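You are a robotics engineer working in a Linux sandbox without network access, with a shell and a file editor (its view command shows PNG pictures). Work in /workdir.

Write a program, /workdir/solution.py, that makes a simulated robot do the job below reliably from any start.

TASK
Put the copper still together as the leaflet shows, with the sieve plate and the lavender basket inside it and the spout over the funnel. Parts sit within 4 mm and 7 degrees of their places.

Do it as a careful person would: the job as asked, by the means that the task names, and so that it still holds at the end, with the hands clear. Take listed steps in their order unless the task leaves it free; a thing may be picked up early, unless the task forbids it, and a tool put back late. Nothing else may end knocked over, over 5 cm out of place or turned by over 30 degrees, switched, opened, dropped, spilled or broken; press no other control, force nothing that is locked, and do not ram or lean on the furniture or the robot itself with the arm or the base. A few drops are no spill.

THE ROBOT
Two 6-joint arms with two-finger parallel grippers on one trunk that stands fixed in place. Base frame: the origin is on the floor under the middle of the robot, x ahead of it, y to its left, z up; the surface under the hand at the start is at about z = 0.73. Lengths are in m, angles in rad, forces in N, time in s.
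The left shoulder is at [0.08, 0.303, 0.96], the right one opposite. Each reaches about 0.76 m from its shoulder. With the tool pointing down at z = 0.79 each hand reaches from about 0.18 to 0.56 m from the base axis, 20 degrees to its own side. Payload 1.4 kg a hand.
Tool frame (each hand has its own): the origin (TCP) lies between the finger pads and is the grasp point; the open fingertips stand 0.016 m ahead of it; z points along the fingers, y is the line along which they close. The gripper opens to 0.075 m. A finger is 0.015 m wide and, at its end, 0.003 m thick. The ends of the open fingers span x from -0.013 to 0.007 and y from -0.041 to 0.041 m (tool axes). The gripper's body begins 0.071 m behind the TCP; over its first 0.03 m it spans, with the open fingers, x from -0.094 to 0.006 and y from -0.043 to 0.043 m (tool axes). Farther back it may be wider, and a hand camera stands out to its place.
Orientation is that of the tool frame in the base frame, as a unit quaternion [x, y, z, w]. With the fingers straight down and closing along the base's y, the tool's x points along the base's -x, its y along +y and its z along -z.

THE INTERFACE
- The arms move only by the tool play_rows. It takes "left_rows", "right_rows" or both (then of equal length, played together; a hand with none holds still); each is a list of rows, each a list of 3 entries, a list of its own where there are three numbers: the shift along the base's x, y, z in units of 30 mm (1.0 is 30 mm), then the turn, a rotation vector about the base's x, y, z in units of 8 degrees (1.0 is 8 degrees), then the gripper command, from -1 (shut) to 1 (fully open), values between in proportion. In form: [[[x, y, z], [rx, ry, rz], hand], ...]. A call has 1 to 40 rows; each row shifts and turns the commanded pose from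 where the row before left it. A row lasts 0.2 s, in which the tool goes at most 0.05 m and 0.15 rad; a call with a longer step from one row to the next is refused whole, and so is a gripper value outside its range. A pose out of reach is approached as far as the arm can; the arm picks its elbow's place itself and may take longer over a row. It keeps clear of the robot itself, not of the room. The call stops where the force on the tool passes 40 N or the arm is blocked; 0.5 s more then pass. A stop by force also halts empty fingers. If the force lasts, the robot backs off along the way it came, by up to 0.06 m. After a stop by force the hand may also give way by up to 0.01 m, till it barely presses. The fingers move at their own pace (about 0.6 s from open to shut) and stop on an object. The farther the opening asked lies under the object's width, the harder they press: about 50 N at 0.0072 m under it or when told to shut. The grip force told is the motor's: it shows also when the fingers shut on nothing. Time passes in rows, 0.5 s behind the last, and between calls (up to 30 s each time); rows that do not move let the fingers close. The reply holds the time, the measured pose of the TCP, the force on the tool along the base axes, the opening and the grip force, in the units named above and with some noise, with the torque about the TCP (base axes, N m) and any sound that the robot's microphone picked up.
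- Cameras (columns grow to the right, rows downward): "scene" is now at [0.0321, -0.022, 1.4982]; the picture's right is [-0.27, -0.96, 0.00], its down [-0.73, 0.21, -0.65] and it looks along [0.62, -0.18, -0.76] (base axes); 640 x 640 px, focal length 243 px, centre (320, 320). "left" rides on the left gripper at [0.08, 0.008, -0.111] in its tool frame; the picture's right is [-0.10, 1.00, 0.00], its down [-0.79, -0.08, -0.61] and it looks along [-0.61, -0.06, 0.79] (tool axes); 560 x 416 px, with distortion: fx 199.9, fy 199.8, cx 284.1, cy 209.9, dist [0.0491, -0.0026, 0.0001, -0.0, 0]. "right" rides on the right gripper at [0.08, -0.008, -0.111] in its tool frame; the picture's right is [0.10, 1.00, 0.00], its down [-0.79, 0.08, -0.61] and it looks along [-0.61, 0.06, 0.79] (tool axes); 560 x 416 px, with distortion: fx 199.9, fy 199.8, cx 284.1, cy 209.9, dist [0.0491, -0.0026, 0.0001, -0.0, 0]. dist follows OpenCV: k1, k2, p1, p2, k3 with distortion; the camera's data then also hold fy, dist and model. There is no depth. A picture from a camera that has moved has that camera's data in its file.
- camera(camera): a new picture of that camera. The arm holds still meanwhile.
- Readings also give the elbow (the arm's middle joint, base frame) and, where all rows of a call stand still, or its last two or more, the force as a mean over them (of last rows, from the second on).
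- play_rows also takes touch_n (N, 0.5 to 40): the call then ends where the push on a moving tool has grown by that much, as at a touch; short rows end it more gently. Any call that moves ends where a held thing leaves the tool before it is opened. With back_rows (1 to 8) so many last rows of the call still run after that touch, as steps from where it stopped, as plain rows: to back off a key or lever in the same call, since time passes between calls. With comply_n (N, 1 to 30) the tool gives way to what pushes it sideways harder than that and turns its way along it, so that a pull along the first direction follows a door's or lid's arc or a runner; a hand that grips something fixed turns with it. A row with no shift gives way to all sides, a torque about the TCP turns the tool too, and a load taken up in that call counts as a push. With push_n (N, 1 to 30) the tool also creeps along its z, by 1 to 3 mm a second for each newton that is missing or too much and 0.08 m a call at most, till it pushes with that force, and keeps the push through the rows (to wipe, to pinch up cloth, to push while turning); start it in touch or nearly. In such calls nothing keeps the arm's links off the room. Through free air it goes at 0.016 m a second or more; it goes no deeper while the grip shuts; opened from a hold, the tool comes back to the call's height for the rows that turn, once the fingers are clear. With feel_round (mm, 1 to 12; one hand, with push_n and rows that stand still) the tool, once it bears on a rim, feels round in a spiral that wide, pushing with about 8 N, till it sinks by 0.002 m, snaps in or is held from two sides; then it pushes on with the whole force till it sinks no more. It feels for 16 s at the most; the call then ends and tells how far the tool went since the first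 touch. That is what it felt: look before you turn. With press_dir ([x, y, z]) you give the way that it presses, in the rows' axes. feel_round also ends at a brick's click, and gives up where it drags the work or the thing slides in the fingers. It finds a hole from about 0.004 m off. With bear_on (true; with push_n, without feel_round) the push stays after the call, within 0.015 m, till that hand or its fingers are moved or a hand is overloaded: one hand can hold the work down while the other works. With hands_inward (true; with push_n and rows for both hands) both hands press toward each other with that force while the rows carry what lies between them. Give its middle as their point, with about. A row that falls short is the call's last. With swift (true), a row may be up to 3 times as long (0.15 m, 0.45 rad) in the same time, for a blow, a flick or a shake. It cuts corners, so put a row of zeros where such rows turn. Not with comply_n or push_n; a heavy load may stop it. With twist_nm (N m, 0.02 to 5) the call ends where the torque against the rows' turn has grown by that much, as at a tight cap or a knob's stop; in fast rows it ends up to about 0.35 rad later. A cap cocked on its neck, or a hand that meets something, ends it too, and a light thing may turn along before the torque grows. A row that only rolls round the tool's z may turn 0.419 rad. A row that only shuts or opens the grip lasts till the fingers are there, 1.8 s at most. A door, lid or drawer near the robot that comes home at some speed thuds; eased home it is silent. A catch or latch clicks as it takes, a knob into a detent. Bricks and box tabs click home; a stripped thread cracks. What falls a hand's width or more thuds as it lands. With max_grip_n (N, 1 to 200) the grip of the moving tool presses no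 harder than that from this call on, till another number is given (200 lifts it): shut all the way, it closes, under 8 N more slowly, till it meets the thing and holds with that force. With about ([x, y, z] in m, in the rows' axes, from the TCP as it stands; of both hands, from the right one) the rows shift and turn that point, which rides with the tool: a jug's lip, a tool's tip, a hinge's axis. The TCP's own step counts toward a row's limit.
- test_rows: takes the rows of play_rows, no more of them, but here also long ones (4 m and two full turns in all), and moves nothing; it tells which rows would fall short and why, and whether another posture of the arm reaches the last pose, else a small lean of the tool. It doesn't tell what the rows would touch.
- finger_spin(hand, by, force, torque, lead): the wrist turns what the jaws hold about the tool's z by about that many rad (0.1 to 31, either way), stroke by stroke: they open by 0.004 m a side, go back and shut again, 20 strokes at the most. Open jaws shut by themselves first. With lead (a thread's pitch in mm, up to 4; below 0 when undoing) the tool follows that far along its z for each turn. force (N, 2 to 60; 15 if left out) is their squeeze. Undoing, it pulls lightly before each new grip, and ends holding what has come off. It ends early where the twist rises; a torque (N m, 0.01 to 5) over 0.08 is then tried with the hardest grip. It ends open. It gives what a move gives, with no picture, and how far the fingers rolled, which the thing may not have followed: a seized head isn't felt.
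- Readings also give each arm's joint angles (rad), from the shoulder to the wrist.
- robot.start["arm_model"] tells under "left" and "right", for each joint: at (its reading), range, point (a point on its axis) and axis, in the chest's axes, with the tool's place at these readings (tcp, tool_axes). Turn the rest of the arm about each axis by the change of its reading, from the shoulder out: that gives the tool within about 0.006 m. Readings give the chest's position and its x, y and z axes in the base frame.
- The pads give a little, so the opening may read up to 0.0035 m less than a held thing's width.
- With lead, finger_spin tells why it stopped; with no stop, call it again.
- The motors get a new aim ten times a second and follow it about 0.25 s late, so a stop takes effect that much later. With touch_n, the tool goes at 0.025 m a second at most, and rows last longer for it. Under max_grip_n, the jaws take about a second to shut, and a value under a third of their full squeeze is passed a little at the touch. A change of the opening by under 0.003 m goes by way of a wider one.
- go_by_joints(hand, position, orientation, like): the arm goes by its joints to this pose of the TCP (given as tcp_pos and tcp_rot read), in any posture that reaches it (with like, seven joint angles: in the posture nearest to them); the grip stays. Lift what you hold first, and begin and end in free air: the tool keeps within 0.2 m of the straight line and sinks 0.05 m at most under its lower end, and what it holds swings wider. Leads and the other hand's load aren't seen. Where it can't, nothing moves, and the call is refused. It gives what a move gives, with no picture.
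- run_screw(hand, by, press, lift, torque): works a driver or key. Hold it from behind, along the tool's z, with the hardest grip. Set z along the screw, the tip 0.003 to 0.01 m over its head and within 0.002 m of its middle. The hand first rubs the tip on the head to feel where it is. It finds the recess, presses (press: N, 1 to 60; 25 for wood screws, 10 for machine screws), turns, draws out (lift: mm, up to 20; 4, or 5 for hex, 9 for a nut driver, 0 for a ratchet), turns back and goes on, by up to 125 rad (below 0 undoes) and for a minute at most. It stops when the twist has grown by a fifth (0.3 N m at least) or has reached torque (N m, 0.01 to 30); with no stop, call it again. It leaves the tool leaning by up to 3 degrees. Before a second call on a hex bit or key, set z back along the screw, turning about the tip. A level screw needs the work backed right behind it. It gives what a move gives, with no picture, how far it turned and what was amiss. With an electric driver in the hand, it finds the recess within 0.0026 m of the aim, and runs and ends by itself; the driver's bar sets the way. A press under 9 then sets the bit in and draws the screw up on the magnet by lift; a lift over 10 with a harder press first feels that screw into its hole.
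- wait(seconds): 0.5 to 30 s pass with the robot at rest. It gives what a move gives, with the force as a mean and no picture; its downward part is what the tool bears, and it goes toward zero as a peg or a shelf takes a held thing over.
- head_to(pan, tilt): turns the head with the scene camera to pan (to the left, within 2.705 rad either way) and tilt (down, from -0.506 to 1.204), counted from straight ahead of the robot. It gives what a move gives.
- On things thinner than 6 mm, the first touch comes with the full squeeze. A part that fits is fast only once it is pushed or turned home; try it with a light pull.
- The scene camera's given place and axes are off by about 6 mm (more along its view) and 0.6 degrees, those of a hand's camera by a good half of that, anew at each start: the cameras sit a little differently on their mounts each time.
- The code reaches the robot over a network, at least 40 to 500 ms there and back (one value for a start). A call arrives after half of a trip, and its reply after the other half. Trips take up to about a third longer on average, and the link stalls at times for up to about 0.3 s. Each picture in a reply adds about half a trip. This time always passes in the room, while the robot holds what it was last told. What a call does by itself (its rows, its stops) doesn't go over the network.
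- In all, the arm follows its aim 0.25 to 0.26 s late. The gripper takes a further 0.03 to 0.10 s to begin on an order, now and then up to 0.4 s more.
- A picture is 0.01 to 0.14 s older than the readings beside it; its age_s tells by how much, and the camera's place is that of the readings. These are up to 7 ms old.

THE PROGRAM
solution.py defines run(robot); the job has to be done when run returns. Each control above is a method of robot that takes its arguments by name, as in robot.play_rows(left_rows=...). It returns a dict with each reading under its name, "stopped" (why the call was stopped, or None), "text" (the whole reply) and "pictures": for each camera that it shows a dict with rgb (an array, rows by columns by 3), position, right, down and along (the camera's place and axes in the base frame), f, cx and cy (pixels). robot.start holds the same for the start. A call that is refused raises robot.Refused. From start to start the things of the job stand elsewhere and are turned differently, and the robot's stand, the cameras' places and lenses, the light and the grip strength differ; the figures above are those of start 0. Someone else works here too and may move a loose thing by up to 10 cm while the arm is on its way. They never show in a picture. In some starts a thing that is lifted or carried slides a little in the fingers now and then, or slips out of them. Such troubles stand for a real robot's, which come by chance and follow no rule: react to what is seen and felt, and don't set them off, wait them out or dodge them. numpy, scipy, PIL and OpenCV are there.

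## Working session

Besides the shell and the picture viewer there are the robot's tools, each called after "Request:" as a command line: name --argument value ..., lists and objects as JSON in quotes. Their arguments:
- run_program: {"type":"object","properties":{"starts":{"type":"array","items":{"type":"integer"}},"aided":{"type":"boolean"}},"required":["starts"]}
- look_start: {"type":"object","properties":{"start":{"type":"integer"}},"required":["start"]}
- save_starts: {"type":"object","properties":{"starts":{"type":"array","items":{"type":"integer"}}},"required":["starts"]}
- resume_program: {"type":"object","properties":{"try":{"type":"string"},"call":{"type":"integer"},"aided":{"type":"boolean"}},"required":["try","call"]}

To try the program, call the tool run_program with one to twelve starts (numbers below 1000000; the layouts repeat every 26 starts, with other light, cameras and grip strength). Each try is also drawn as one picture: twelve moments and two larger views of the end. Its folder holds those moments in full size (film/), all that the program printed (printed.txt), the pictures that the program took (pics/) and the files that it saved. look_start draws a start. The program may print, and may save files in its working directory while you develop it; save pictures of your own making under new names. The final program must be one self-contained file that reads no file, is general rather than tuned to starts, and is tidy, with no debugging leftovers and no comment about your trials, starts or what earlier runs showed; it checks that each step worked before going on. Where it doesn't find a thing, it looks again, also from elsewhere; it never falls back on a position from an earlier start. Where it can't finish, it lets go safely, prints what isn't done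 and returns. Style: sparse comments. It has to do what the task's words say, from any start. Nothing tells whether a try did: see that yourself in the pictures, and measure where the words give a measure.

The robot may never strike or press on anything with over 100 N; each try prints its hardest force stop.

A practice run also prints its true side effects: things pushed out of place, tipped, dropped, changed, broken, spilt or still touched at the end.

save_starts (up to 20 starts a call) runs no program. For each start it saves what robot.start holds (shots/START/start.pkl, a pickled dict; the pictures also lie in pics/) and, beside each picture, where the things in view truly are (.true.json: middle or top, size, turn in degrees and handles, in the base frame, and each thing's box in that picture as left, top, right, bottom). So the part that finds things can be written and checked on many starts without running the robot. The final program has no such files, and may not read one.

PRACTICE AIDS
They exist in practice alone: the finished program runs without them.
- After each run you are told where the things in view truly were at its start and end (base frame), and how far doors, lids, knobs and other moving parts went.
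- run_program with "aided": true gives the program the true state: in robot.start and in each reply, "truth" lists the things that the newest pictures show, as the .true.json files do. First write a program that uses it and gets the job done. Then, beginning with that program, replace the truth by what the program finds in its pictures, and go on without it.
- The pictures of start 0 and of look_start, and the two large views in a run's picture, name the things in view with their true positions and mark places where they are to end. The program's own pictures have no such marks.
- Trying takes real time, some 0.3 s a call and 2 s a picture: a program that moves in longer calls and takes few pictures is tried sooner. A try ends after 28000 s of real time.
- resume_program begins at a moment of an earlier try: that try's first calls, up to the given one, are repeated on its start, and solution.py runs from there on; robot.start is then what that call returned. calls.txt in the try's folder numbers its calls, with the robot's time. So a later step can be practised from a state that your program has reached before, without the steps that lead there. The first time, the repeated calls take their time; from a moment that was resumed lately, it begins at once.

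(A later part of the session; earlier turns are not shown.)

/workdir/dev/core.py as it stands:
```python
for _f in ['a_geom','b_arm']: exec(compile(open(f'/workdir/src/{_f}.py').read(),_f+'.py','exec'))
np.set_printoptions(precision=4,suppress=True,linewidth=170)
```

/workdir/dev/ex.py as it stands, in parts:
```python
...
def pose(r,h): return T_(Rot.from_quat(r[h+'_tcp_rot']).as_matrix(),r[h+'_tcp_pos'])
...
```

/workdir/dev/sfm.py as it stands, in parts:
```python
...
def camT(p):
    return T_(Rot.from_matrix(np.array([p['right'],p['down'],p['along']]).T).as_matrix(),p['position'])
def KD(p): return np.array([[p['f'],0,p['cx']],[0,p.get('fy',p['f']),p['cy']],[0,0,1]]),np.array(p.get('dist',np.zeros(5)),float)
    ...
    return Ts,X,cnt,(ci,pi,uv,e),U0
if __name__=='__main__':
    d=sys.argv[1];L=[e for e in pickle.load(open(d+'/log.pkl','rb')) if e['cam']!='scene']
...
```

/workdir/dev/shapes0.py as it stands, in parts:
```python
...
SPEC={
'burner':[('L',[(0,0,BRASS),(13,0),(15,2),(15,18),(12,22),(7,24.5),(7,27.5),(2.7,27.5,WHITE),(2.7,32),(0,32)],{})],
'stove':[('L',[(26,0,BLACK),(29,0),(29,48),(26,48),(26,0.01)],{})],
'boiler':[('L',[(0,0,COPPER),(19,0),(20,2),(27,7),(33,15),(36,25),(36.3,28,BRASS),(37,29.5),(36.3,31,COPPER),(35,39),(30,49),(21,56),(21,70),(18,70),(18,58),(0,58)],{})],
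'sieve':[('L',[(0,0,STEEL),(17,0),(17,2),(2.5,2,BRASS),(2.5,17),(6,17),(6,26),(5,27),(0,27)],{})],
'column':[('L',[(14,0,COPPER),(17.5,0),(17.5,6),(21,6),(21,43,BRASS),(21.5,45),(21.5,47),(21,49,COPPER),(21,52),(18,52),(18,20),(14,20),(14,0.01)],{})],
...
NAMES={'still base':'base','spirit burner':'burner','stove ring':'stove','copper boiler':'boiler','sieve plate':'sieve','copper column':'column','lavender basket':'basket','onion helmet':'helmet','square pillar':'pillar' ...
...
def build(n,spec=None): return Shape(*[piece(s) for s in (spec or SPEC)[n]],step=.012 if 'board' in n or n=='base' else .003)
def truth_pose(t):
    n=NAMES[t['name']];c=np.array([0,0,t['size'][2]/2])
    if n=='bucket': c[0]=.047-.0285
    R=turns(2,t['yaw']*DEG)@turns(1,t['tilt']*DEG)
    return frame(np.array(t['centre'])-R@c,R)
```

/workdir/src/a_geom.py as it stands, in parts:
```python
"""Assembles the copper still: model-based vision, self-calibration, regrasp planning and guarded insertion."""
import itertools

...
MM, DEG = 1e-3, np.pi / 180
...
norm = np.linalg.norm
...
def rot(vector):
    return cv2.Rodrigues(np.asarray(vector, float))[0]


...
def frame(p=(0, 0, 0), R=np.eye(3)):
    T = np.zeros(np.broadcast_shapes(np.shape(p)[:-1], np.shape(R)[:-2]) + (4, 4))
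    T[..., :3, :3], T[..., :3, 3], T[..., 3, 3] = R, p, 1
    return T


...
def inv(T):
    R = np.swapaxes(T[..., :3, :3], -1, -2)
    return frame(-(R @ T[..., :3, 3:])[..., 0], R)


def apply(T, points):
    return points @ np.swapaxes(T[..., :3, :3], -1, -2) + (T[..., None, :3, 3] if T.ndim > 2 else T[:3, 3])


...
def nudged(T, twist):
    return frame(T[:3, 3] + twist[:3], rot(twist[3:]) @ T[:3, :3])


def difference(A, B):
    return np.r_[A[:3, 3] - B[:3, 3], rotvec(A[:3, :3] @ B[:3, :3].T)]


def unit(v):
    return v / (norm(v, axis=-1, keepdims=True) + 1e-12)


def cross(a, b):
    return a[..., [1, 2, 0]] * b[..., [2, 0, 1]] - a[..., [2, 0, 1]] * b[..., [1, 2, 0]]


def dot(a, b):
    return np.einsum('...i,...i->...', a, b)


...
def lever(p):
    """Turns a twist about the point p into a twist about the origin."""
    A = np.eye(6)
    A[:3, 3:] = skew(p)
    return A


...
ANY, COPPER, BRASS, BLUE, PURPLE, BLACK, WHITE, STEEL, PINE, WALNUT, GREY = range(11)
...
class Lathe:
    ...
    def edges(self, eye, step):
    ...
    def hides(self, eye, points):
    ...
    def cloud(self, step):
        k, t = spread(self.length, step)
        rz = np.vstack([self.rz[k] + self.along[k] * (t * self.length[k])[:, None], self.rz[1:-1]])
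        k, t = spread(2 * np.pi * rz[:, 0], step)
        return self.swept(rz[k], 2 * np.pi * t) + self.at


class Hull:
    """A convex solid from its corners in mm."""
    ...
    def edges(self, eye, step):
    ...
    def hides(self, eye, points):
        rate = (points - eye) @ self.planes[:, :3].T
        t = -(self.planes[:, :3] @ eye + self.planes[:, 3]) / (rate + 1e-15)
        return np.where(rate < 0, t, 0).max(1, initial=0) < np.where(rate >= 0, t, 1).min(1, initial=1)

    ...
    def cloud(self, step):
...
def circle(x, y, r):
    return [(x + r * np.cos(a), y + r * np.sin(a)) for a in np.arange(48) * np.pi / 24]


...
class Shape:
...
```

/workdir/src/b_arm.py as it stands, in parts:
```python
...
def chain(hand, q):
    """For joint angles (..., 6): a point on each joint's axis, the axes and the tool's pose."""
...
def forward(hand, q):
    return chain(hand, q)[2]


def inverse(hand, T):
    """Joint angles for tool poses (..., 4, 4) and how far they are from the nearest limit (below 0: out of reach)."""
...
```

```bash
cd /workdir/src; cat > d_view.py <<'E'


# ---------------------------------------------------------------- pictures

class View:
    """One picture with its lens, and the camera pose that is believed for it."""

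    def __init__(self, name, picture):
        self.name, self.rgb = name, np.ascontiguousarray(picture['rgb'][..., :3], np.uint8)
        u, _, v = np.linalg.svd(np.array([picture['right'], picture['down'], picture['along']], float).T)
        self.told = self.pose = frame(picture['position'], u @ v)
        self.f = np.array([picture['f'], picture.get('fy', picture['f'])], float)
        self.c = np.array([picture['cx'], picture['cy']], float)
        self.k = np.array(picture.get('dist', (0, 0)), float)[:2]
        self.size = np.array(self.rgb.shape[1::-1])
        self.q, self.width, self.blockers = {}, {}, []

    def project(self, points):
        """Pixels of world points, and whether they lie in the picture."""
        p = (points - self.pose[:3, 3]) @ self.pose[:3, :3]
        x = p[..., :2] / np.maximum(p[..., 2:], 1e-3)
        r2 = np.minimum(dot(x, x), 4)[..., None]
        pixels = x * (1 + r2 * (self.k[0] + r2 * self.k[1])) * self.f + self.c
        return pixels, (p[..., 2] > 0.02) & (pixels > 3).all(-1) & (pixels < self.size - 4).all(-1)

    def slope(self, points):
        """How the pixels of world points move with them, (n, 2, 3)."""
        p = (points - self.pose[:3, 3]) @ self.pose[:3, :3]
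        x = p[:, :2] / p[:, 2:]
        r2 = dot(x, x)[:, None, None]
        lens = (1 + r2 * (self.k[0] + r2 * self.k[1])) * np.eye(2) \
            + 2 * (self.k[0] + 2 * r2 * self.k[1]) * x[:, :, None] * x[:, None]
        pinhole = np.concatenate([np.broadcast_to(np.eye(2), lens.shape), -x[:, :, None]], 2) / p[:, 2:, None]
        return self.f[:, None] * lens @ pinhole @ self.pose[:3, :3].T

    def hidden(self, points, skip=None):
        hidden = np.zeros(len(points), bool)
        for name, shape, T in self.blockers:
            if name != skip and len(points):
                back = inv(T)
                hidden |= shape.hides(apply(back, self.pose[:3, 3]), apply(back, points))
        return hidden


class Outline:
    """The edges of a shape as a view should show them, and the picture's edges found near them."""

    def __init__(self, view, shape, T, name=None, spacing=2.5):
        eye = view.pose[:3, 3]
        self.view, self.range = view, norm(apply(T, shape.centre) - eye)
        step = max(spacing * self.range / view.f[0], shape.radius / 40)
        rows = shape.edges(apply(inv(T), eye), step)
        points = apply(T, rows[:, :3])
        keep = view.project(points)[1]
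        keep[keep] = ~view.hidden(points[keep] + 0.4 * MM * rows[keep, 9:12] @ T[:3, :3].T, name)
        rows, points = rows[keep], points[keep]
        slope = view.slope(points)
        tangent = (slope @ (rows[:, 3:6] @ T[:3, :3].T)[..., None])[..., 0]
        side = (slope @ (rows[:, 6:9] @ T[:3, :3].T)[..., None])[..., 0]
        normal = unit(tangent[:, ::-1] * (1, -1))
        self.normal = normal * np.where(dot(normal, side) < 0, -1, 1)[:, None]
        self.rows, self.points, self.pixels = rows, points, view.project(points)[0]
        self.weight = np.minimum(norm(tangent, axis=1) * step / spacing, 1)
        pull = np.einsum('ni,nij->nj', self.normal, slope)
        self.jacobian = np.hstack([pull, cross(points, pull)])

    def __len__(self):
        return len(self.points)

    def search(self, reach, count=4):
        """Keeps the strongest edges across each sample within `reach` pixels, with their plausibility."""
        offsets = np.arange(-reach - 0.5, reach + 0.6, 0.5)
        at = (self.pixels[:, None] + self.normal[:, None] * offsets[:, None]).astype(np.float32)
        gx, gy = (cv2.remap(g, at, None, cv2.INTER_CUBIC) for g in gradients(self.view))
        nx, ny = self.normal.T[:, :, None, None].astype(np.float32)
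        across, along = norm(gx * nx + gy * ny, axis=2), norm(gy * nx - gx * ny, axis=2)
        before, middle, after = across[:, :-2], across[:, 1:-1], across[:, 2:]
        strength = np.maximum(middle - 1.5 * along[:, 1:-1], 0) * (middle > before) * (middle >= after)
        best = np.argsort(-strength / (1 + abs(offsets[1:-1]) / reach), axis=1)[:, :count]
        before, middle, after, strength = (np.take_along_axis(a, best, 1) for a in (before, middle, after, strength))
        self.found = offsets[1:-1][best] + 0.25 * np.clip((after - before) / (2 * middle - before - after + 1e-6), -2, 2)
        self.trust = strength / (strength + 6) * self.colour_fit(self.found)
        return self

    def colour_fit(self, offsets):
        return 1.0

    def match(self, moved, blur):
        """For samples moved by so many pixels: how sure each has an edge, and how far on that edge lies."""
        miss = self.found - moved[:, None]
        share = self.trust * np.exp(-0.5 * (miss / np.reshape(blur, (-1, 1))) ** 2)
        total = share.sum(1)
        return self.weight * total / (total + 0.15), (share * miss).sum(1) / (total + 1e-9)

    def support(self, moved=0.0, blur=0.8):
        return self.match(moved + np.zeros(len(self)), blur)[0].sum() / (self.weight.sum() + 1e-9)


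@functools.lru_cache(8)
def gradients(view):
    image = view.rgb.astype(np.float32)
    image = cv2.GaussianBlur(image + 0.7 * (image - image.mean(2, keepdims=True)), (0, 0), 0.5)
    return cv2.Scharr(image, -1, 1, 0) / 32, cv2.Scharr(image, -1, 0, 1) / 32
E
sed -i 's/^import itertools/import functools\nimport itertools/' a_geom.py
cat > e_belief.py <<'E'


# ---------------------------------------------------------------- estimation

def variances(*sigmas):
    return np.diag(np.concatenate([np.atleast_1d(s) for s in sigmas]) ** 2.0)


def loose(shift, turn):
    return variances([shift * MM] * 3, [turn * DEG] * 3)


def resting(shift, yaw, height=0.1, tilt=0.1):
    return variances(np.array([shift, shift, height]) * MM, np.array([tilt, tilt, yaw]) * DEG)


def both(R):
    return np.kron(np.eye(2), R[:3, :3])


SLACK = np.array([1.5, 1.5, 1.5, 2.0, 2.0, 2.0]) * 1e-3
ARM_PRIOR = variances(np.array([1, 1.2, 1.5, 2.5, 2.5, 2.5]) * DEG, SLACK, [0.01, 0.02, 0.15, 0.15],
                      np.array([2.5, 2.5, 5]) * MM, [0.7 * DEG] * 3)
HEAD_PRIOR = variances(np.array([6, 6, 12]) * MM, [0.8 * DEG] * 3)


class Belief:
    """One Kalman filter over the arms' errors (joint zeros, play, sag, camera mount) and the poses of all things."""

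    def __init__(self):
        self.error = {'left': np.zeros(22), 'right': np.zeros(22), 'scene': np.zeros(6)}
        self.q = {hand: np.zeros(6) for hand in HANDS}
        self.pose, self.holder, self.slot, self.cov = {}, {}, {}, np.zeros((0, 0))
        self.forget_certainty()

    def forget_certainty(self):
        for name, prior in (('left', ARM_PRIOR), ('right', ARM_PRIOR), ('scene', HEAD_PRIOR)):
            self.reset(name, prior)

    def reset(self, name, cov):
        if name not in self.slot:
            self.slot[name] = slice(len(self.cov), len(self.cov) + len(cov))
            self.cov = np.pad(self.cov, (0, len(cov)))
        s = self.slot[name]
        self.cov[s], self.cov[:, s] = 0, 0
        self.cov[s, s] = cov

    def put(self, name, T, cov):
        self.pose[name] = T
        self.holder.pop(name, None)
        self.reset(name, cov)

    def drop(self, name):
        self.pose.pop(name, None)
        self.holder.pop(name, None)

    def loosen(self, name, cov):
        self.cov[self.slot[name], self.slot[name]] += cov

    def advance(self, hand, q):
        """Takes a new joint reading; the play in the joints is forgotten as the arm moves."""
        keep = np.exp(-norm(q - self.q[hand]) / 0.4)
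        s = np.arange(6, 12) + self.slot[hand].start
        self.q[hand] = q
        self.error[hand][6:12] *= keep
        self.cov[s] *= keep
        self.cov[:, s] *= keep
        self.cov[s, s] += (1 - keep ** 2) * SLACK ** 2

    def bend(self, hand, q):
        e = self.error[hand]
        return e[:6] + e[6:12] + sag(q) @ e[12:16]

    def joints(self, hand, q=None):
        q = self.q[hand] if q is None else q
        return q + self.bend(hand, q)

    def reading_for(self, hand, joints):
        return joints - self.bend(hand, joints - self.bend(hand, joints))

    def tool(self, hand):
        return forward(hand, self.joints(hand))

    def mount(self, hand):
        e = self.error[hand]
        return MOUNT[hand] @ frame(e[16:19], rot(e[19:]))

    def world(self, name):
        return self.tool(self.holder[name]) @ self.pose[name] if name in self.holder else self.pose[name]

    def camera(self, view):
        if view.name in HANDS:
            return forward(view.name, self.joints(view.name, view.q[view.name])) @ self.mount(view.name)
        e = self.error['scene']
        return view.told @ frame(e[:3], rot(e[3:]))

    def tool_jacobian(self, hand):
        points, axes, _ = chain(hand, self.joints(hand))
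        S = np.vstack([cross(points, axes).T, axes.T])
        A = np.zeros((6, len(self.cov)))
        A[:, self.slot[hand]] = np.hstack([S, S, S @ sag(self.q[hand]), np.zeros((6, 6))])
        return A

    def camera_jacobian(self, view):
        A = self.tool_jacobian(view.name) if view.name in HANDS else np.zeros((6, len(self.cov)))
        stop = self.slot[view.name].stop
        A[:, stop - 6:stop] = lever(view.pose[:3, 3]) @ both(view.pose)
        return A

    def jacobian(self, name):
        """How the state twists a thing, or a hand, about the world's origin."""
        if name in HANDS:
            return self.tool_jacobian(name)
        hand = self.holder.get(name)
        A = self.tool_jacobian(hand) if hand else np.zeros((6, len(self.cov)))
        A[:, self.slot[name]] = lever(self.world(name)[:3, 3]) @ (both(self.tool(hand)) if hand else np.eye(6))
        return A

    def hand_over(self, name, hand):
        """From now on the thing rides with this hand, or rests in the world if there is none."""
        T, A = self.world(name), self.jacobian(name)
        A = lever(-T[:3, 3]) @ (A - self.tool_jacobian(hand) if hand else A)
        self.holder.pop(name, None)
        if hand:
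            self.holder[name] = hand
            T, A = inv(self.tool(hand)) @ T, both(self.tool(hand)).T @ A
        F = np.eye(len(self.cov))
        F[self.slot[name]] = A
        self.pose[name], self.cov = T, F @ self.cov @ F.T

    def correct(self, step):
        for name, s in self.slot.items():
            if name in self.error:
                self.error[name] += step[s]
            elif name in self.pose:
                self.pose[name] = nudged(self.pose[name], step[s])

    def measure(self, A, miss, noise):
        gain = np.linalg.solve(A @ self.cov @ A.T + noise, A @ self.cov).T
        self.cov = self.cov - gain @ A @ self.cov
        self.cov = (self.cov + self.cov.T) / 2
        self.correct(gain @ miss)

    def observe(self, view, layout, wanted=None):
        """Fits all things to the edges of a picture. `layout` lists name, shape and pose of what may be in it."""
        identity, total, seen = np.eye(len(self.cov)), np.zeros(len(self.cov)), {}
        for lap in range(4):
            view.pose, view.blockers = self.camera(view), layout(view)
            camera, groups = self.camera_jacobian(view), []
            for name, shape, T in view.blockers:
                owner = name.split(':')[0]
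                if name.endswith(':') or (wanted and owner not in wanted) or not view.may_show(shape, T):
                    continue
                outline = Outline(view, shape, T, name)
                if len(outline) >= 8:
                    A = self.jacobian(owner) - camera
                    doubt = np.sqrt(dot(outline.jacobian @ (A @ self.cov @ A.T), outline.jacobian))
                    doubt = np.minimum(doubt, (20, 2, 1, 1)[lap])
                    centre = lever(apply(T, shape.centre))
                    floor = centre @ variances([0.08 * MM + 4e-4 * outline.range] * 3, [0.15 * MM / shape.radius] * 3) @ centre.T
                    groups.append((name, outline.search(min(int(3 + 2.5 * doubt.max()), 36)), A, doubt, floor))
            if not groups:
                return {}
            step = np.zeros(len(self.cov))
            if lap == 0 and np.median(np.concatenate([g[3] for g in groups])) > 2.5:
                step, ease = self.best_guess(groups, camera), (0.3, 0.2, 0.15, 0.1)
            else:
                ease = (1, 0.7, 0.5, 0.35, 0.2, 0.1, 0, 0, 0)
            for share in ease:
                H, b = np.zeros_like(identity), np.zeros(len(identity))
                for name, outline, A, doubt, floor in groups:
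                    J, blur = outline.jacobian, np.hypot(0.6, share * doubt)
                    moved = J @ (A @ step)
                    sure, miss = outline.match(moved, blur)
                    weighted = J.T * sure / blur ** 2
                    damp = np.linalg.inv(np.eye(6) + weighted @ J @ floor)
                    H += A.T @ (damp @ weighted @ J) @ A
                    b += A.T @ (damp @ weighted @ (miss + moved + J @ (A @ total)))
                posterior = np.linalg.solve(identity + self.cov @ H, self.cov)
                step = posterior @ b - total
            self.correct(step)
            total += step
            moves = {g[0]: g[1].jacobian @ (g[2] @ step) for g in groups}
            seen = {g[0]: (g[1].support(moves[g[0]]), g[1].weight.sum()) for g in groups}
            if max(np.percentile(abs(m), 80) for m in moves.values()) < 1.2 and ease[-1] == 0:
                break
        self.cov = (posterior + posterior.T) / 2
        view.pose, view.blockers = self.camera(view), layout(view)
        return seen

    def best_guess(self, groups, camera):
        """Searches the camera poses that the belief allows for the one whose edges fit best."""
        spread_ = camera @ self.cov @ camera.T
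        gain = self.cov @ camera.T @ np.linalg.inv(spread_)
        every = max(sum(len(g[1]) for g in groups) // 400, 1)
        J = np.vstack([g[1].jacobian @ (g[2] @ gain) for g in groups])[::every]
        found = np.vstack([g[1].found for g in groups])[::every]
        trust = np.vstack([g[1].trust * g[1].weight[:, None] for g in groups])[::every]
        rng, factor = np.random.default_rng(0), np.linalg.cholesky(spread_)
        offsets = np.arange(-60, 61)
        guesses = rng.normal(size=(3000, 6))
        for blur, jitter in ((4, 0.35), (3, 0.2), (2, 0.1), (1.5, 0.05), (1.2, 0)):
            table = (trust[..., None] * np.exp(-0.5 * ((found[..., None] - offsets) / blur) ** 2)).max(1)
            moved = np.clip(np.rint(guesses @ (J @ factor).T).astype(int) + 60, 0, 120)
            score = table[np.arange(len(J)), moved].sum(1) - 0.5 * dot(guesses, guesses)
            best = guesses[np.argsort(-score)[:30]]
            guesses = np.repeat(best, 40, 0) + jitter * rng.normal(size=(1200, 6))
        return gain @ factor @ best[0]
E
python3 - <<'E'
import re
s=open('/workdir/src/d_view.py').read()
s=s.replace('''    def hidden(self, points, skip=None):''','''    def may_show(self, shape, T):
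        towards = apply(T, shape.centre) - self.pose[:3, 3]
        distance = norm(towards)
        if distance < 1.2 * shape.radius:
            return True
        off_axis = np.arccos(towards @ self.pose[:3, 2] / distance)
        return off_axis < 1.05 + np.arcsin(shape.radius / distance) and shape.radius * self.f[0] > 4 * distance

    def hidden(self, points, skip=None):''')
open('/workdir/src/d_view.py','w').write(s)
E
cd /workdir/dev; sed -i "s/\['a_geom','b_arm'\]/['a_geom','b_arm','d_view','e_belief']/" core.py
cat > show.py <<'E'
from core import *
def draw(view,scale=3,crop=None,names=None,gamma=.85,dots=True):
    im=view.rgb[...,::-1];x0,y0,x1,y1=crop or (0,0,*view.size)
    M=np.array([[scale,0,-x0*scale+(scale-1)/2],[0,scale,-y0*scale+(scale-1)/2]],float)
    im=cv2.warpAffine(im,M,(int((x1-x0)*scale),int((y1-y0)*scale)),flags=cv2.INTER_CUBIC);im=(255*(im/255)**gamma).astype(np.uint8)
    for n,s,T in view.blockers:
        if (names and n not in names) or not view.may_show(s,T) or not dots: continue
        o=Outline(view,s,T,n)
        for p in o.pixels@M[:,:2].T+M[:,2]: cv2.circle(im,tuple(np.rint(p*8).astype(int)),6 if scale>2.5 else 3,(255,255,0) if n.endswith(':') else (0,255,0),-1,cv2.LINE_AA,3)
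    return im
def zoom(view,name,S=300,pad=1.05,upright=True):
    s,T=[(s,T) for n,s,T in view.blockers if n==name][0]
    p=view.project(apply(T,s.corners))[0];c=(p.min(0)+p.max(0))/2;r=min((p.max(0)-p.min(0)).max()/2*pad+5,250)
    im=draw(view,S/(2*r),(c[0]-r,c[1]-r,c[0]+r+1,c[1]+r+1),[name])[:S,:S]
    return im[::-1,::-1] if view.name!='scene' and upright else im
def sheet(out,ims,cols):
    H=max(i.shape[0] for i in ims);W=max(i.shape[1] for i in ims)
    M=np.zeros((H*((len(ims)+cols-1)//cols),W*cols,3),np.uint8)
    for k,i in enumerate(ims): M[k//cols*H:k//cols*H+i.shape[0],k%cols*W:k%cols*W+i.shape[1]]=i
    cv2.imwrite(out,M)
E
cat > calib0.py <<'E'
import sys,pickle,time
from shapes0 import *
from show import *
S={n:build(n) for n in SPEC}
FIN={s:Shape(Hull([(x,s*y,z) for x,y,z in [(9,-2,18),(-15,-2,18),(9,5,18),(-15,5,18),(9,-2,-72),(-97,-2,-72),(9,45,-72),(-97,45,-72)]],BLACK),step=.01) for s in(1,-1)}
def load(d):
    L=pickle.load(open(f'/workdir/runs/{d}/log.pkl','rb'));V=[];truth={}
    for e in L:
        v=View(e['cam'],e['pic']);v.q={h:inverse(h,e['T'][h])[0] for h in HANDS};v.width=e['w'];v.tag=e['tag']
        if v.name in HANDS: v.q[v.name]=inverse(v.name,v.told@inv(MOUNT[v.name]))[0]
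        for t in e['truth'] or []:
            if t['name'] in NAMES: truth[NAMES[t['name']]]=t
        v.truth=dict(truth);V.append(v)
    for v in V:
        for n in truth:
            if n not in v.truth: v.truth[n]=[w.truth[n] for w in V if n in w.truth][0]
    return V
if __name__=='__main__':
  for d in sys.argv[1:]:
    V=load(d);B=Belief()
    def layout(v):
        out=[(n,S[n],B.world(n)) for n in B.pose]
        for h in HANDS:
            T=forward(h,B.joints(h,v.q[h]));out+=[(h+':',FIN[s],T@frame((0,s*v.width[h]/2,0))) for s in (1,-1)]
        return out
    for lap in range(2):
        B.forget_certainty();cur={}
        for i,v in enumerate(V):
            for n,t in v.truth.items():
                if n not in cur or cur[n]['centre']!=t['centre']: cur[n]=t;B.put(n,truth_pose(t),resting(.5,.5,.3,.1) if not t['tilt'] else loose(3,30))
            for h in HANDS: B.advance(h,v.q[h])
            t0=time.time();p0=B.camera(v);seen=B.observe(v,layout,[n for n,t in cur.items() if not t['tilt']]);dd=difference(v.pose,p0)
            if lap==1 or i<8: print(i,v.name[0],'%.2fs'%(time.time()-t0),'%.1fmm %.2fdeg'%(norm(dd[:3])*1e3,norm(dd[3:])/DEG),'sup %.2f'%(sum(a*b for a,b in seen.values())/(1e-9+sum(b for a,b in seen.values()))),end=' | ')
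        for h in HANDS: e=B.error[h];print('\n',h,(e[:6]/DEG).round(2),e[12:16].round(3),(e[16:19]/MM).round(1),(e[19:]/DEG).round(2))
    pickle.dump((B.error,[v.pose for v in V],B.pose),open(f'/workdir/runs/{d}/calib.pkl','wb'))
    sheet('/workdir/pics/a.png',[draw(V[i],1.1)[::-1,::-1] for i in [1,2,20,39,45,60][:len(V)//12]],3)
E
export OMP_NUM_THREADS=1 OPENBLAS_NUM_THREADS=1; python3 calib0.py 007_start16
```

```text
0 s 0.70s 10.2mm 0.41deg sup 0.74 | 1 l 0.41s 8.7mm 5.54deg sup 0.71 | 2 r 0.30s 2.5mm 2.07deg sup 0.73 | 3 r 0.22s 2.5mm 0.48deg sup 0.72 | 4 r 0.13s 4.1mm 0.57deg sup 0.74 | 5 r 0.17s 1.4mm 0.28deg sup 0.64 | 6 r 0.16s 1.5mm 0.62deg sup 0.52 | 7 r 0.10s 0.8mm 0.29deg sup 0.73 | 
 left [ 0.12  0.86 -1.15  2.54 -0.7  -5.43] [ 0.005 -0.031  0.049  0.002] [-0.7 -3.9 -0.4] [-0.16 -0.4  -0.04]

 right [-0.42 -1.41  0.63 -1.01  0.91 -0.71] [ 0.018  0.002  0.048 -0.046] [ 0.3 -1.1 -0.1] [-0.02 -0.04  0.07]
0 s 0.29s 2.1mm 0.17deg sup 0.74 | 1 l 0.28s 5.1mm 0.26deg sup 0.72 | 2 r 0.27s 1.8mm 0.23deg sup 0.73 | 3 r 0.23s 2.5mm 0.22deg sup 0.72 | 4 r 0.12s 3.7mm 0.28deg sup 0.74 | 5 r 0.15s 1.3mm 0.25deg sup 0.64 | 6 r 0.17s 1.7mm 0.70deg sup 0.52 | 7 r 0.11s 0.7mm 0.27deg sup 0.73 | 8 r 0.10s 2.3mm 0.35deg sup 0.68 | 9 r 0.11s 1.2mm 0.27deg sup 0.67 | 10 r 0.09s 1.2mm 0.19deg sup 0.67 | 11 r 0.19s 1.4mm 0.26deg sup 0.70 | 12 r 0.10s 1.3mm 0.38deg sup 0.71 | 13 r 0.30s 0.9mm 0.23deg sup 0.67 | 14 r 0.13s 0.4mm 0.17deg sup 0.63 | 15 r 0.21s 1.5mm 0.35deg sup 0.63 | 16 r 0.09s 1.2mm 0.19deg sup 0.74 | 17 r 0.11s 1.0mm 0.15deg sup 0.67 | 18 r 0.12s 1.3mm 0.32deg sup 0.69 | 19 r 0.11s 0.7mm 0.09deg sup 0.67 | 20 r 0.12s 0.4mm 0.23deg sup 0.67 | 21 r 0.22s 3.0mm 0.34deg sup 0.64 | 22 r 0.11s 1.5mm 0.11deg sup 0.69 | 23 r 0.19s 1.3mm 0.23deg sup 0.67 | 24 r 0.13s 1.9mm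 0.41deg sup 0.67 | 25 r 0.14s 0.9mm 0.38deg sup 0.67 | 26 r 0.21s 1.4mm 0.39deg sup 0.66 | 27 r 0.08s 0.1mm 0.15deg sup 0.64 | 28 r 0.20s 2.1mm 0.26deg sup 0.67 | 29 r 0.17s 0.8mm 0.28deg sup 0.66 | 30 r 0.20s 0.5mm 0.33deg sup 0.69 | 31 r 0.07s 0.7mm 0.03deg sup 0.69 | 32 r 0.16s 1.2mm 0.12deg sup 0.51 | 33 r 0.13s 1.9mm 0.37deg sup 0.63 | 34 r 0.06s 1.8mm 0.28deg sup 0.61 | 35 r 0.15s 2.1mm 0.39deg sup 0.63 | 36 r 0.08s 1.1mm 0.23deg sup 0.65 | 37 r 0.15s 1.4mm 0.32deg sup 0.66 | 38 r 0.12s 0.7mm 0.27deg sup 0.69 | 39 r 0.18s 1.4mm 0.30deg sup 0.66 | 40 r 0.14s 1.2mm 0.36deg sup 0.66 | 41 r 0.16s 1.2mm 0.33deg sup 0.49 | 42 r 0.17s 0.8mm 0.35deg sup 0.68 | 43 l 0.21s 6.3mm 0.78deg sup 0.62 | 44 l 0.22s 4.1mm 1.02deg sup 0.66 | 45 l 0.30s 6.8mm 2.43deg sup 0.64 | 46 l 0.17s 2.2mm 0.69deg sup 0.61 | 47 l 0.11s 1.1mm 0.16deg sup 0.66 | 48 l 0.30s 2.0mm 0.44deg sup 0.27 | 49 l 0.27s 3.5mm 0.15deg sup 0.65 | 50 l 0.13s 2.0mm 0.40deg sup 0.64 | 51 l 0.18s 1.4mm 0.41deg sup 0.30 | 52 l 0.14s 1.8mm 0.11deg sup 0.67 | 53 l 0.39s 2.9mm 0.53deg sup 0.62 | 54 l 0.10s 0.8mm 0.21deg sup 0.71 | 55 l 0.19s 2.2mm 0.39deg sup 0.66 | 56 l 0.13s 2.3mm 0.44deg sup 0.73 | 57 l 0.28s 1.2mm 0.37deg sup 0.63 | 58 l 0.11s 3.5mm 0.63deg sup 0.71 | 59 l 0.31s 1.9mm 0.60deg sup 0.34 | 60 l 0.18s 2.1mm 0.64deg sup 0.64 | 61 l 0.20s 2.5mm 0.41deg sup 0.66 | 62 l 0.20s 3.4mm 0.56deg sup 0.69 | 63 l 0.11s 1.6mm 0.39deg sup 0.69 | 64 l 0.22s 1.7mm 0.21deg sup 0.61 | 65 l 0.21s 1.7mm 0.38deg sup 0.69 | 66 l 0.14s 1.1mm 0.23deg sup 0.61 | 67 l 0.10s 3.0mm 0.42deg sup 0.69 | 68 l 0.21s 3.8mm 0.58deg sup 0.59 | 69 l 0.06s 1.9mm 0.23deg sup 0.71 | 70 l 0.26s 3.9mm 0.58deg sup 0.55 | 71 l 0.06s 1.8mm 0.28deg sup 0.67 | 72 l 0.08s 3.9mm 0.55deg sup 0.67 | 73 l 0.11s 1.7mm 0.25deg sup 0.47 | 74 l 0.33s 1.4mm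 0.36deg sup 0.59 | 75 l 0.07s 1.3mm 0.25deg sup 0.54 | 76 l 0.32s 3.3mm 0.69deg sup 0.60 | 77 l 0.08s 2.5mm 0.41deg sup 0.59 | 
 left [ 0.09  1.   -1.13  2.89 -0.69 -5.86] [ 0.005 -0.05   0.124 -0.033] [-1.7 -4.8  0. ] [-0.39 -0.07 -0.32]

 right [-0.41 -1.43  0.69 -1.02  0.91 -0.68] [ 0.019 -0.002  0.052 -0.042] [ 0.4 -0.8 -0.3] [ 0.01 -0.1   0.11]
```

View /workdir/pics/a.png

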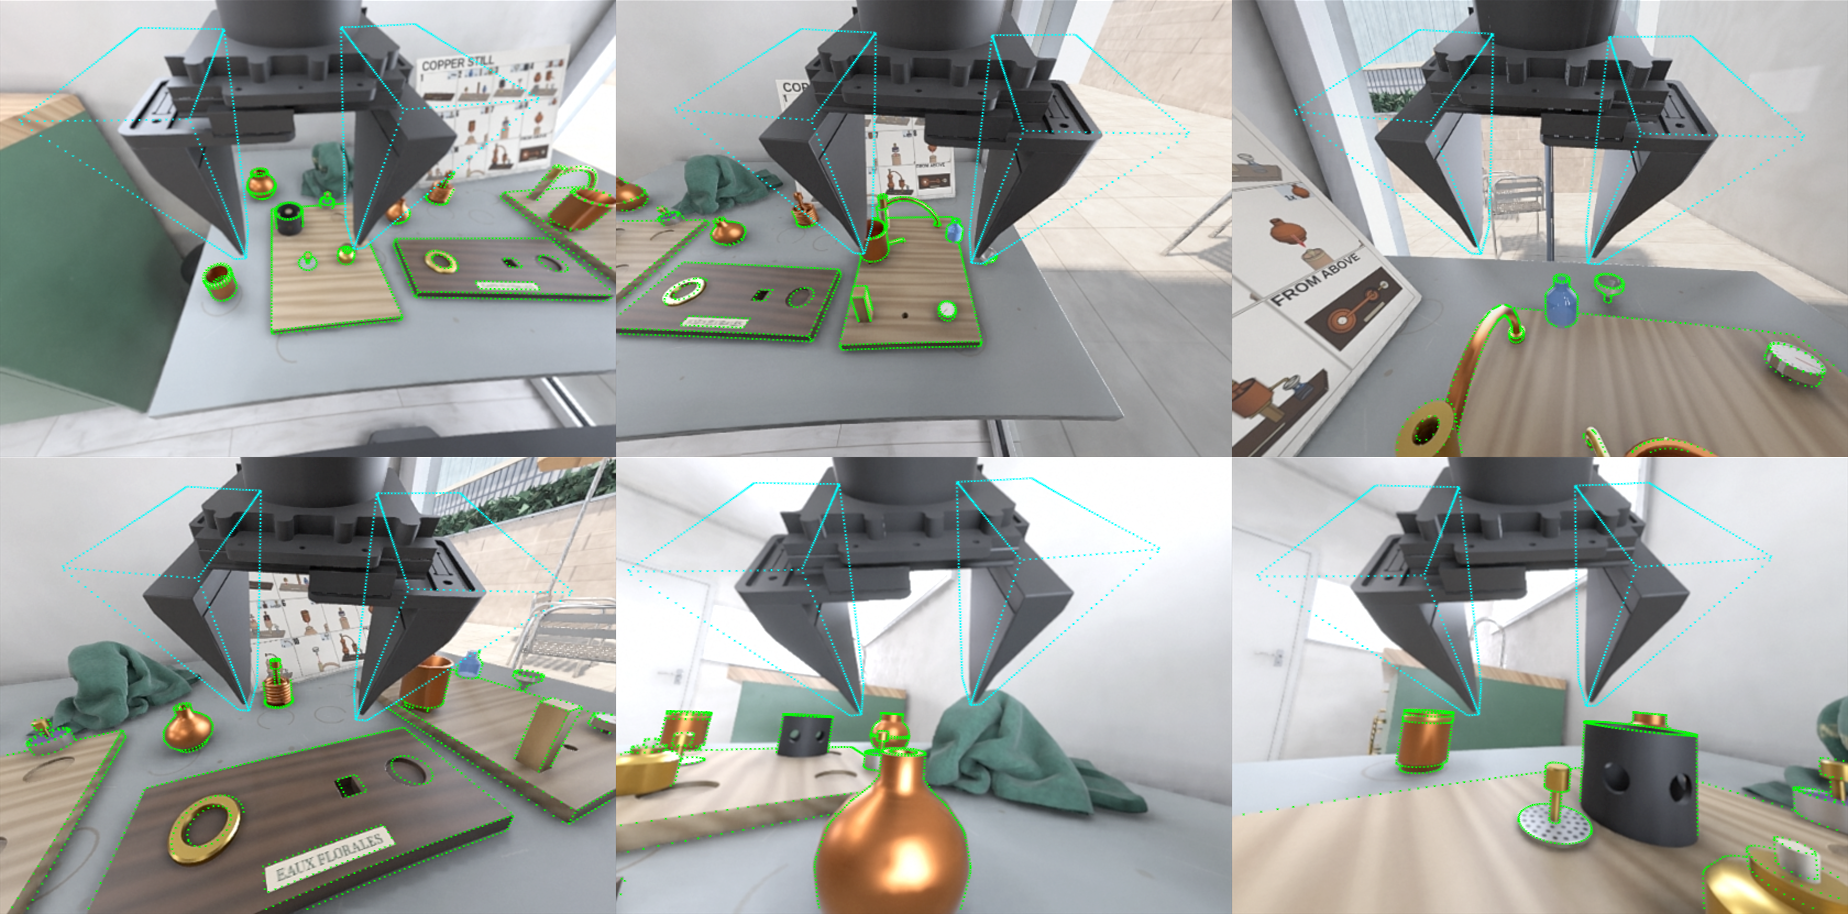

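```bash
cd /workdir/dev; cat > fitshape.py <<'E'
import sys,pickle,time,copy
import shapes0
from shapes0 import *
from show import *
from calib0 import load,FIN
import scipy.sparse as sp, scipy.linalg
def getp(s):
    k=s[0]
    if k=='L': return np.r_[np.array([p[:2] for p in s[1]],float).ravel(),s[2].get('at',(0,0,0))[:2]]
    if k=='B': return np.array(s[1],float).ravel()
    if k=='T': return np.r_[np.array(s[1],float).ravel(),s[2]]
    if k in 'CR': return np.r_[s[1],s[2]].astype(float)
    if k=='H': return np.array(s[1],float).ravel()
def setp(s,v):
    k=s[0];v=[float(x) for x in v]
    if k=='L': return (k,[(max(v[2*i],0),v[2*i+1],*p[2:]) for i,p in enumerate(s[1])],{**s[2],'at':(v[-2],v[-1],0)})
    if k=='B': return (k,[tuple(v[0:2]),tuple(v[2:4]),tuple(v[4:6])],s[2])
    if k=='T': return (k,[tuple(v[i:i+3]) for i in range(0,len(v)-1,3)],v[-1],s[3])
    if k in 'CR': return (k,tuple(v[:-1]),v[-1],*s[3:])
    if k=='H': return (k,[tuple(v[i:i+3]) for i in range(0,len(v),3)],*s[2:])
def shapejac(s,pc,rows,g):
    "g: pull in the body frame, px per m"
    k=s[0];n=len(getp(s));J=np.zeros((len(rows),n));tag=rows[:,14]%100;i=np.floor(tag+1e-9).astype(int);t=tag-i;a=np.arange(len(rows));P=rows[:,:3]
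    if k=='L':
        gr=dot(g[:,:2],unit((P-pc.at)[:,:2]))
        for w,j in((1-t,i),(t,np.minimum(i+1,len(pc.rz)-1))): J[a,2*j]+=w*gr;J[a,2*j+1]+=w*g[:,2]
        J[:,-2:]=g[:,:2]
    if k=='B':
        b=np.array(s[1])*MM
        for c in range(3): u=(P[:,c]-b[c,0])/(b[c,1]-b[c,0]);J[:,2*c]=(1-u)*g[:,c];J[:,2*c+1]=u*g[:,c]
    if k=='T':
        for c in range(3): J[a,3*i+c]+=(1-t)*g[:,c];J[a,3*i+3+c]+=t*g[:,c]
        J[:,-1]=dot(g,rows[:,6:9])
    if k=='H':
        e=pc.ends[i]
        for c in range(3): J[a,3*e[:,0]+c]+=(1-t)*g[:,c];J[a,3*e[:,1]+c]+=t*g[:,c]
    if k in 'CR':
        J[:,:2]=g[:,:2];J[:,-1]=g[:,2];d=P[:,:2]/MM-s[1][:2]
        if k=='C': J[:,2]=dot(g[:,:2],unit(d))
        else: J[:,2:4]=g[:,:2]*d/s[1][2:4]
    return J*MM
def prior(name,s,top):
    "rows (coefs, sigma) about the starting values"
    k=s[0];v=getp(s);n=len(v);I=np.eye(n);R=[]
    if k=='L':
        m=len(s[1])
        for i in range(m):
            r,z=v[2*i:2*i+2];R+=[(I[2*i],.01 if r==0 else 1.5),(I[2*i+1],.02 if z<.05 or (z==top and FIXTOP) else 1.5)]
            if i and abs(r-v[2*i-2])<.02: R.append((I[2*i]-I[2*i-2],.01))
            if i and abs(z-v[2*i-1])<.02: R.append((I[2*i+1]-I[2*i-1],.01))
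            if i: R+=[(I[2*i]-I[2*i-2],.15+.2*np.hypot(r-v[2*i-2],z-v[2*i-1])),(I[2*i+1]-I[2*i-1],.15+.2*np.hypot(r-v[2*i-2],z-v[2*i-1]))]
        if v[0]>0: R+=[(I[0]-I[2*m-2],.01),(I[1]-I[2*m-1],.01)]
        R+=[(I[-2],3 if v[-2] else .01),(I[-1],3 if v[-1] else .01)]
    elif k=='T':
        for i in range(n-1): R.append((I[i],.01 if i%3==1 else 1.5))
        R.append((I[-1],1))
    elif k=='B': R=[(I[i],.02 if i==4 else 2) for i in range(6)]+[(I[0]+I[1],.01),(I[2]+I[3],.01)]
    else: R=[(I[i],2) for i in range(n)]
    A=np.array([c/sg for c,sg in R]);return A.T@A,v
FIXTOP=False
def report(spec,names=None):
    for n,ss in spec.items():
        if names and n not in names: continue
        print(n,end=': ')
        for s in ss:
            v=getp(s)
            if s[0]=='L': print('L',' '.join('%.1f,%.1f'%tuple(p) for p in v.reshape(-1,2)),end=' ; ')
            else: print(s[0],' '.join('%.1f'%p for p in v),end=' ; ')
        print()
def run(dirs,spec,blurs,state=None,intr=True):
    runs=[]
    for d in dirs:
        V=load(d);err,poses,op=state[d] if state and d in state else pickle.load(open(f'/workdir/runs/{d}/calib.pkl','rb'))
        for v,p in zip(V,poses): v.pose=p
        tr=V[-1].truth;moved={n for n in tr if any(norm(np.subtract(v.truth[n]['centre'],tr[n]['centre']))>.0015 for v in V)}
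        runs.append(dict(d=d,V=V,err=err,op={n:T for n,T in op.items() if n not in moved},tr=tr))
    slot={};N=0
    def add(k,n):
        nonlocal N
        slot[k]=np.arange(N,N+n);N+=n
    for r in runs:
        for i in range(len(r['V'])): add((r['d'],i),6)
        for n in r['op']: add((r['d'],n),6)
        for h in HANDS: add((r['d'],h,'K'),4);r[h]=np.zeros(4)
    add('bias',1);bias=0
    pri={}
    for n,ss in spec.items():
        top=build(n,spec).cloud[:,2].max()/MM
        for j,s in enumerate(ss): add((n,j,'s'),len(getp(s)));pri[n,j]=prior(n,s,round(top,3))
    for blur in blurs:
        S={n:build(n,spec) for n in spec};H=np.zeros((N,N));b=np.zeros(N);stat={}
        def acc(idx,Hh,bb): H[np.ix_(idx,idx)]+=Hh;b[idx]+=bb
        for r in runs:
            for i,v in enumerate(r['V']):
                v.blockers=[(n,S[n],T) for n,T in r['op'].items()]
                ci=slot[r['d'],i];acc(ci,np.diag([1/.01**2]*3+[1/.03**2]*3),0)
                if v.name=='scene': continue
                T=v.pose@inv(MOUNT[v.name]);v.blockers+=[('f:',FIN[s],T@frame((0,s*v.width[v.name]/2,0))) for s in (1,-1)]
                if not hasattr(v,'K0'): v.K0=(v.f.copy(),v.c.copy(),v.k.copy())
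                K=r[v.name];v.f=v.K0[0]*(1+K[0]);v.c=v.K0[1]+K[1:3];v.k=v.K0[2]+[K[3],0];v.info=0
                lum=v.rgb.astype(np.float32).mean(2)
                for n,T in r['op'].items():
                    if not v.may_show(S[n],T): continue
                    o=Outline(v,S[n],T,n)
                    if len(o)<8: continue
                    o.search(int(2+3*blur))
                    a=[cv2.remap(lum,(o.pixels+s*o.normal*1.5).astype(np.float32)[:,None],None,cv2.INTER_LINEAR)[:,0] for s in (1,-1)];con=(a[0]-a[1])/(a[0]+a[1]+1)
                    sure,miss=o.match(bias*con,blur);w=sure/.5**2/(1+sure.sum()/150)
                    st=stat.setdefault(n,np.zeros(3));st+=[sure.sum(),o.weight.sum(),(sure*miss**2).sum()]
                    x=(o.pixels-v.c)/v.f;nx=dot(o.normal,o.pixels-v.c)
                    Js=[-o.jacobian@lever(v.pose[:3,3]),o.jacobian@lever(T[:3,3]),np.c_[nx,o.normal,nx*dot(x,x)*.9],con[:,None]];idx=[ci,slot[r['d'],n],slot[r['d'],v.name,'K'],slot['bias']]
                    v.info=v.info+(Js[0].T*w)@Js[0]
                    g=o.jacobian[:,:3]@T[:3,:3]
                    for j,s in enumerate(spec[n]):
                        m=o.rows[:,14]//100==j;J=np.zeros((len(o),len(slot[n,j,'s'])));J[m]=shapejac(s,S[n].pieces[j],o.rows[m],g[m]);Js.append(J);idx.append(slot[n,j,'s'])
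                    J=np.hstack(Js);acc(np.concatenate(idx),(J.T*w)@J,(J.T*w)@miss)
            for n,T in r['op'].items():
                t=r['tr'][n];W=np.linalg.inv(resting(.3,.3,.05,.03) if not t['tilt'] else loose(20,50));acc(slot[r['d'],n],W,W@difference(truth_pose(t),T)*(not t['tilt']))
            for h in HANDS: W=np.diag(1/np.array([.01,2,2,.005])**2)*(1 if intr else 1e6);acc(slot[r['d'],h,'K'],W,-W@r[h])
        acc(slot['bias'],1.,0)
        for (n,j),(W,v0) in pri.items(): acc(slot[n,j,'s'],W,W@(v0-getp(spec[n][j])))
        dx=scipy.linalg.solve(H,b,assume_a='pos')*1.3
        for r in runs:
            for i,v in enumerate(r['V']): v.pose=nudged(v.pose,dx[slot[r['d'],i]])
            for n in r['op']: r['op'][n]=nudged(r['op'][n],dx[slot[r['d'],n]])
            for h in HANDS: r[h]+=dx[slot[r['d'],h,'K']]
        bias+=dx[slot['bias']][0]
        for (n,j) in pri: spec[n][j]=setp(spec[n][j],getp(spec[n][j])+dx[slot[n,j,'s']])
        tot=sum(stat.values());print('blur',blur,'sup %.3f rms %.3f bias %.2f'%(tot[0]/tot[1],np.sqrt(tot[2]/tot[0]),bias),flush=True)
    print({n:'%.2f/%.2f'%(s[0]/s[1],np.sqrt(s[2]/s[0])) for n,s in stat.items()})
    for r in runs: print(r['d'],r['left'],r['right'])
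    return runs
if __name__=='__main__':
    spec=copy.deepcopy(SPEC)
    runs=run(['007_start0','007_start16'],spec,[3,3,2.5,2,2,1.5,1.5,1.2,1,1,.8,.8,.7,.7])
    report(spec)
    pickle.dump((spec,{r['d']:(r['err'],[v.pose for v in r['V']],r['op']) for r in runs}),open('fit1.pkl','wb'))
    pickle.dump({r['d']:[getattr(v,'info',0) for v in r['V']] for r in runs},open('info1.pkl','wb'))
E
export OMP_NUM_THREADS=1 OPENBLAS_NUM_THREADS=1; python3 calib0.py 007_start0 | grep -E "^ (left|right)"; time python3 fitshape.py
```

```text
 left [-0.73  0.45 -0.91  1.61  3.08  1.19] [ 0.01  -0.025  0.097 -0.092] [ 2.1 -0.1 -2.1] [-0.17 -0.05  0.36]
 right [ 0.68 -2.06  1.3  -1.73 -0.96  2.18] [ 0.028 -0.02   0.063 -0.042] [3.4 1.5 0.4] [-0.43 -0.29 -0.74]
 left [-0.76  0.39 -0.7   1.63  3.07  1.72] [ 0.012 -0.035  0.11  -0.091] [ 3.2  0.2 -2.1] [-0.14 -0.3   0.74]
 right [ 0.73 -1.92  1.19 -1.8  -0.93  2.65] [ 0.025 -0.013  0.045 -0.024] [3.7 2.2 0.4] [-0.25 -0.56 -0.3 ]
blur 3 sup 0.804 rms 1.384 bias -0.17
blur 3 sup 0.819 rms 1.106 bias -0.23
blur 2.5 sup 0.805 rms 0.915 bias -0.17
blur 2 sup 0.788 rms 0.769 bias -0.15
blur 2 sup 0.791 rms 0.742 bias -0.16
blur 1.5 sup 0.771 rms 0.614 bias -0.20
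blur 1.5 sup 0.772 rms 0.592 bias -0.22
blur 1.2 sup 0.755 rms 0.518 bias -0.27
blur 1 sup 0.741 rms 0.469 bias -0.32
blur 1 sup 0.743 rms 0.452 bias -0.32
blur 0.8 sup 0.723 rms 0.413 bias -0.37
blur 0.8 sup 0.724 rms 0.404 bias -0.36
blur 0.7 sup 0.711 rms 0.380 bias -0.38
blur 0.7 sup 0.711 rms 0.380 bias -0.40
{'base': '0.76/0.31', 'burner': '0.69/0.37', 'stove': '0.75/0.36', 'sieve': '0.46/0.54', 'column': '0.73/0.39', 'helmet': '0.71/0.45', 'funnel': '0.69/0.41', 'boiler board': '0.71/0.33', 'boiler': '0.71/0.39', 'basket': '0.70/0.37', 'pillar': '0.77/0.35', 'flask': '0.73/0.35', 'bucket': '0.69/0.46', 'coil': '0.65/0.45', 'swan': '0.72/0.36', 'thermometer': '0.74/0.37', 'cooler board': '0.74/0.34'}
007_start0 [ 0.0003 -0.3933 -0.0285 -0.0011] [-0.0003 -0.3676 -0.2297  0.0001]
007_start16 [-0.0006 -0.2724 -0.3885  0.0003] [-0.0007 -0.066  -0.4636  0.0003]
burner: L 0.0,-0.0 14.1,-0.0 14.8,0.7 14.8,17.7 12.0,20.6 7.0,21.6 7.0,25.7 2.7,25.7 2.7,30.6 0.0,30.6 0.0,-0.0 ; 
stove: L 26.7,-0.0 28.9,-0.0 28.9,47.9 26.7,47.9 26.7,0.0 0.0,0.0 ; 
boiler: L 0.0,-0.0 23.7,-0.0 24.6,1.9 29.5,5.6 34.3,13.1 36.3,24.1 36.7,27.2 37.5,27.5 36.7,29.2 34.8,41.4 27.4,50.8 20.8,55.7 20.8,69.7 18.7,69.8 18.7,53.5 0.0,53.5 0.0,-0.0 ; 
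sieve: L 0.0,0.0 17.1,0.0 17.2,1.9 2.4,1.9 2.4,16.3 5.9,16.3 5.9,25.3 5.0,26.3 0.0,26.3 0.0,-0.0 ; 
column: L 12.6,0.0 16.7,0.0 16.7,7.5 20.8,7.5 20.9,43.5 21.6,45.2 21.6,47.4 20.9,48.6 20.9,51.5 18.6,51.6 18.6,18.8 12.6,18.8 12.6,0.0 -0.0,0.0 ; 
basket: L 0.0,-0.0 16.1,-0.0 17.2,1.1 17.2,15.7 16.0,15.7 16.0,15.7 2.4,15.2 2.4,27.6 5.9,27.6 5.9,36.5 5.0,37.7 0.0,37.7 -0.0,0.0 ; 
helmet: L 0.0,0.0 16.6,0.0 16.6,7.7 20.8,7.7 25.1,12.0 27.7,19.7 26.5,28.1 20.3,36.1 11.8,41.6 8.9,45.7 8.9,55.6 8.9,55.6 8.9,45.3 0.0,45.3 0.0,-0.0 ; 
pillar: B -8.5 8.5 -8.8 8.8 0.0 77.5 ; 
flask: L 0.0,-0.0 15.8,-0.0 17.0,1.3 17.0,27.7 8.5,38.0 8.5,47.9 8.4,47.9 8.4,34.7 0.0,34.7 -0.0,-0.0 ; 
funnel: L 3.0,0.0 4.3,0.0 4.3,9.4 16.8,21.6 16.8,30.1 16.8,30.1 16.8,23.1 3.0,10.9 3.0,0.0 -0.0,-0.0 ; 
thermometer: L 0.0,0.0 2.9,0.0 2.9,21.2 12.9,21.2 12.9,31.3 12.9,31.3 0.0,31.3 0.0,0.0 ; 
bucket: L 0.0,9.4 26.3,9.4 28.3,9.7 28.3,68.4 28.5,69.6 28.4,69.7 26.7,69.7 26.7,12.3 0.0,12.3 -0.0,0.0 ; B -18.8 18.8 -18.9 18.9 -0.0 9.4 ; T 28.2 0.0 20.9 60.1 -0.0 19.0 64.7 0.0 16.2 61.8 0.0 8.2 1.7 ; 
coil: L 0.0,-0.0 23.6,-0.0 24.9,1.2 24.9,3.1 24.0,4.1 24.0,42.0 20.9,42.0 20.9,3.0 4.3,3.0 4.3,64.7 8.8,64.7 8.8,77.7 6.6,77.7 6.6,66.8 0.0,66.8 0.0,0.0 ; 
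swan: L 0.0,56.0 4.0,56.0 4.0,64.9 8.9,64.9 8.9,91.0 4.2,91.0 4.2,79.3 0.0,79.3 -59.8,0.0 ; L 0.0,0.0 4.4,0.0 4.4,10.6 7.8,10.6 7.8,17.2 0.0,17.2 60.3,0.0 ; T -52.2 -0.0 72.4 -35.9 0.0 81.8 -18.5 -0.0 84.9 -8.0 -0.0 83.7 3.3 -0.0 81.6 22.7 -0.0 71.8 41.1 0.0 55.0 53.5 0.0 38.5 59.3 -0.0 25.7 60.9 -0.0 14.2 4.3 ; 
base: B -144.9 144.9 -59.9 59.9 -0.0 15.7 ; L 16.4,20.4 24.9,20.4 24.9,20.6 24.4,21.3 17.8,21.3 16.4,21.8 16.4,20.4 -85.0,-0.0 ; C 97.0 -0.1 17.9 15.7 ; R 35.0 -0.0 9.5 9.7 15.7 ; R -0.1 -47.0 45.0 6.5 16.0 ; 
boiler board: B -99.9 99.9 -144.5 144.5 -0.0 11.6 ; 
cooler board: B -99.8 99.8 -144.6 144.6 -0.0 15.7 ; L 0.0,15.6 8.7,15.6 8.7,71.5 0.0,71.5 -60.0,112.1 ; 
real	2m9.383s
user	2m8.876s
sys	0m0.386s
```

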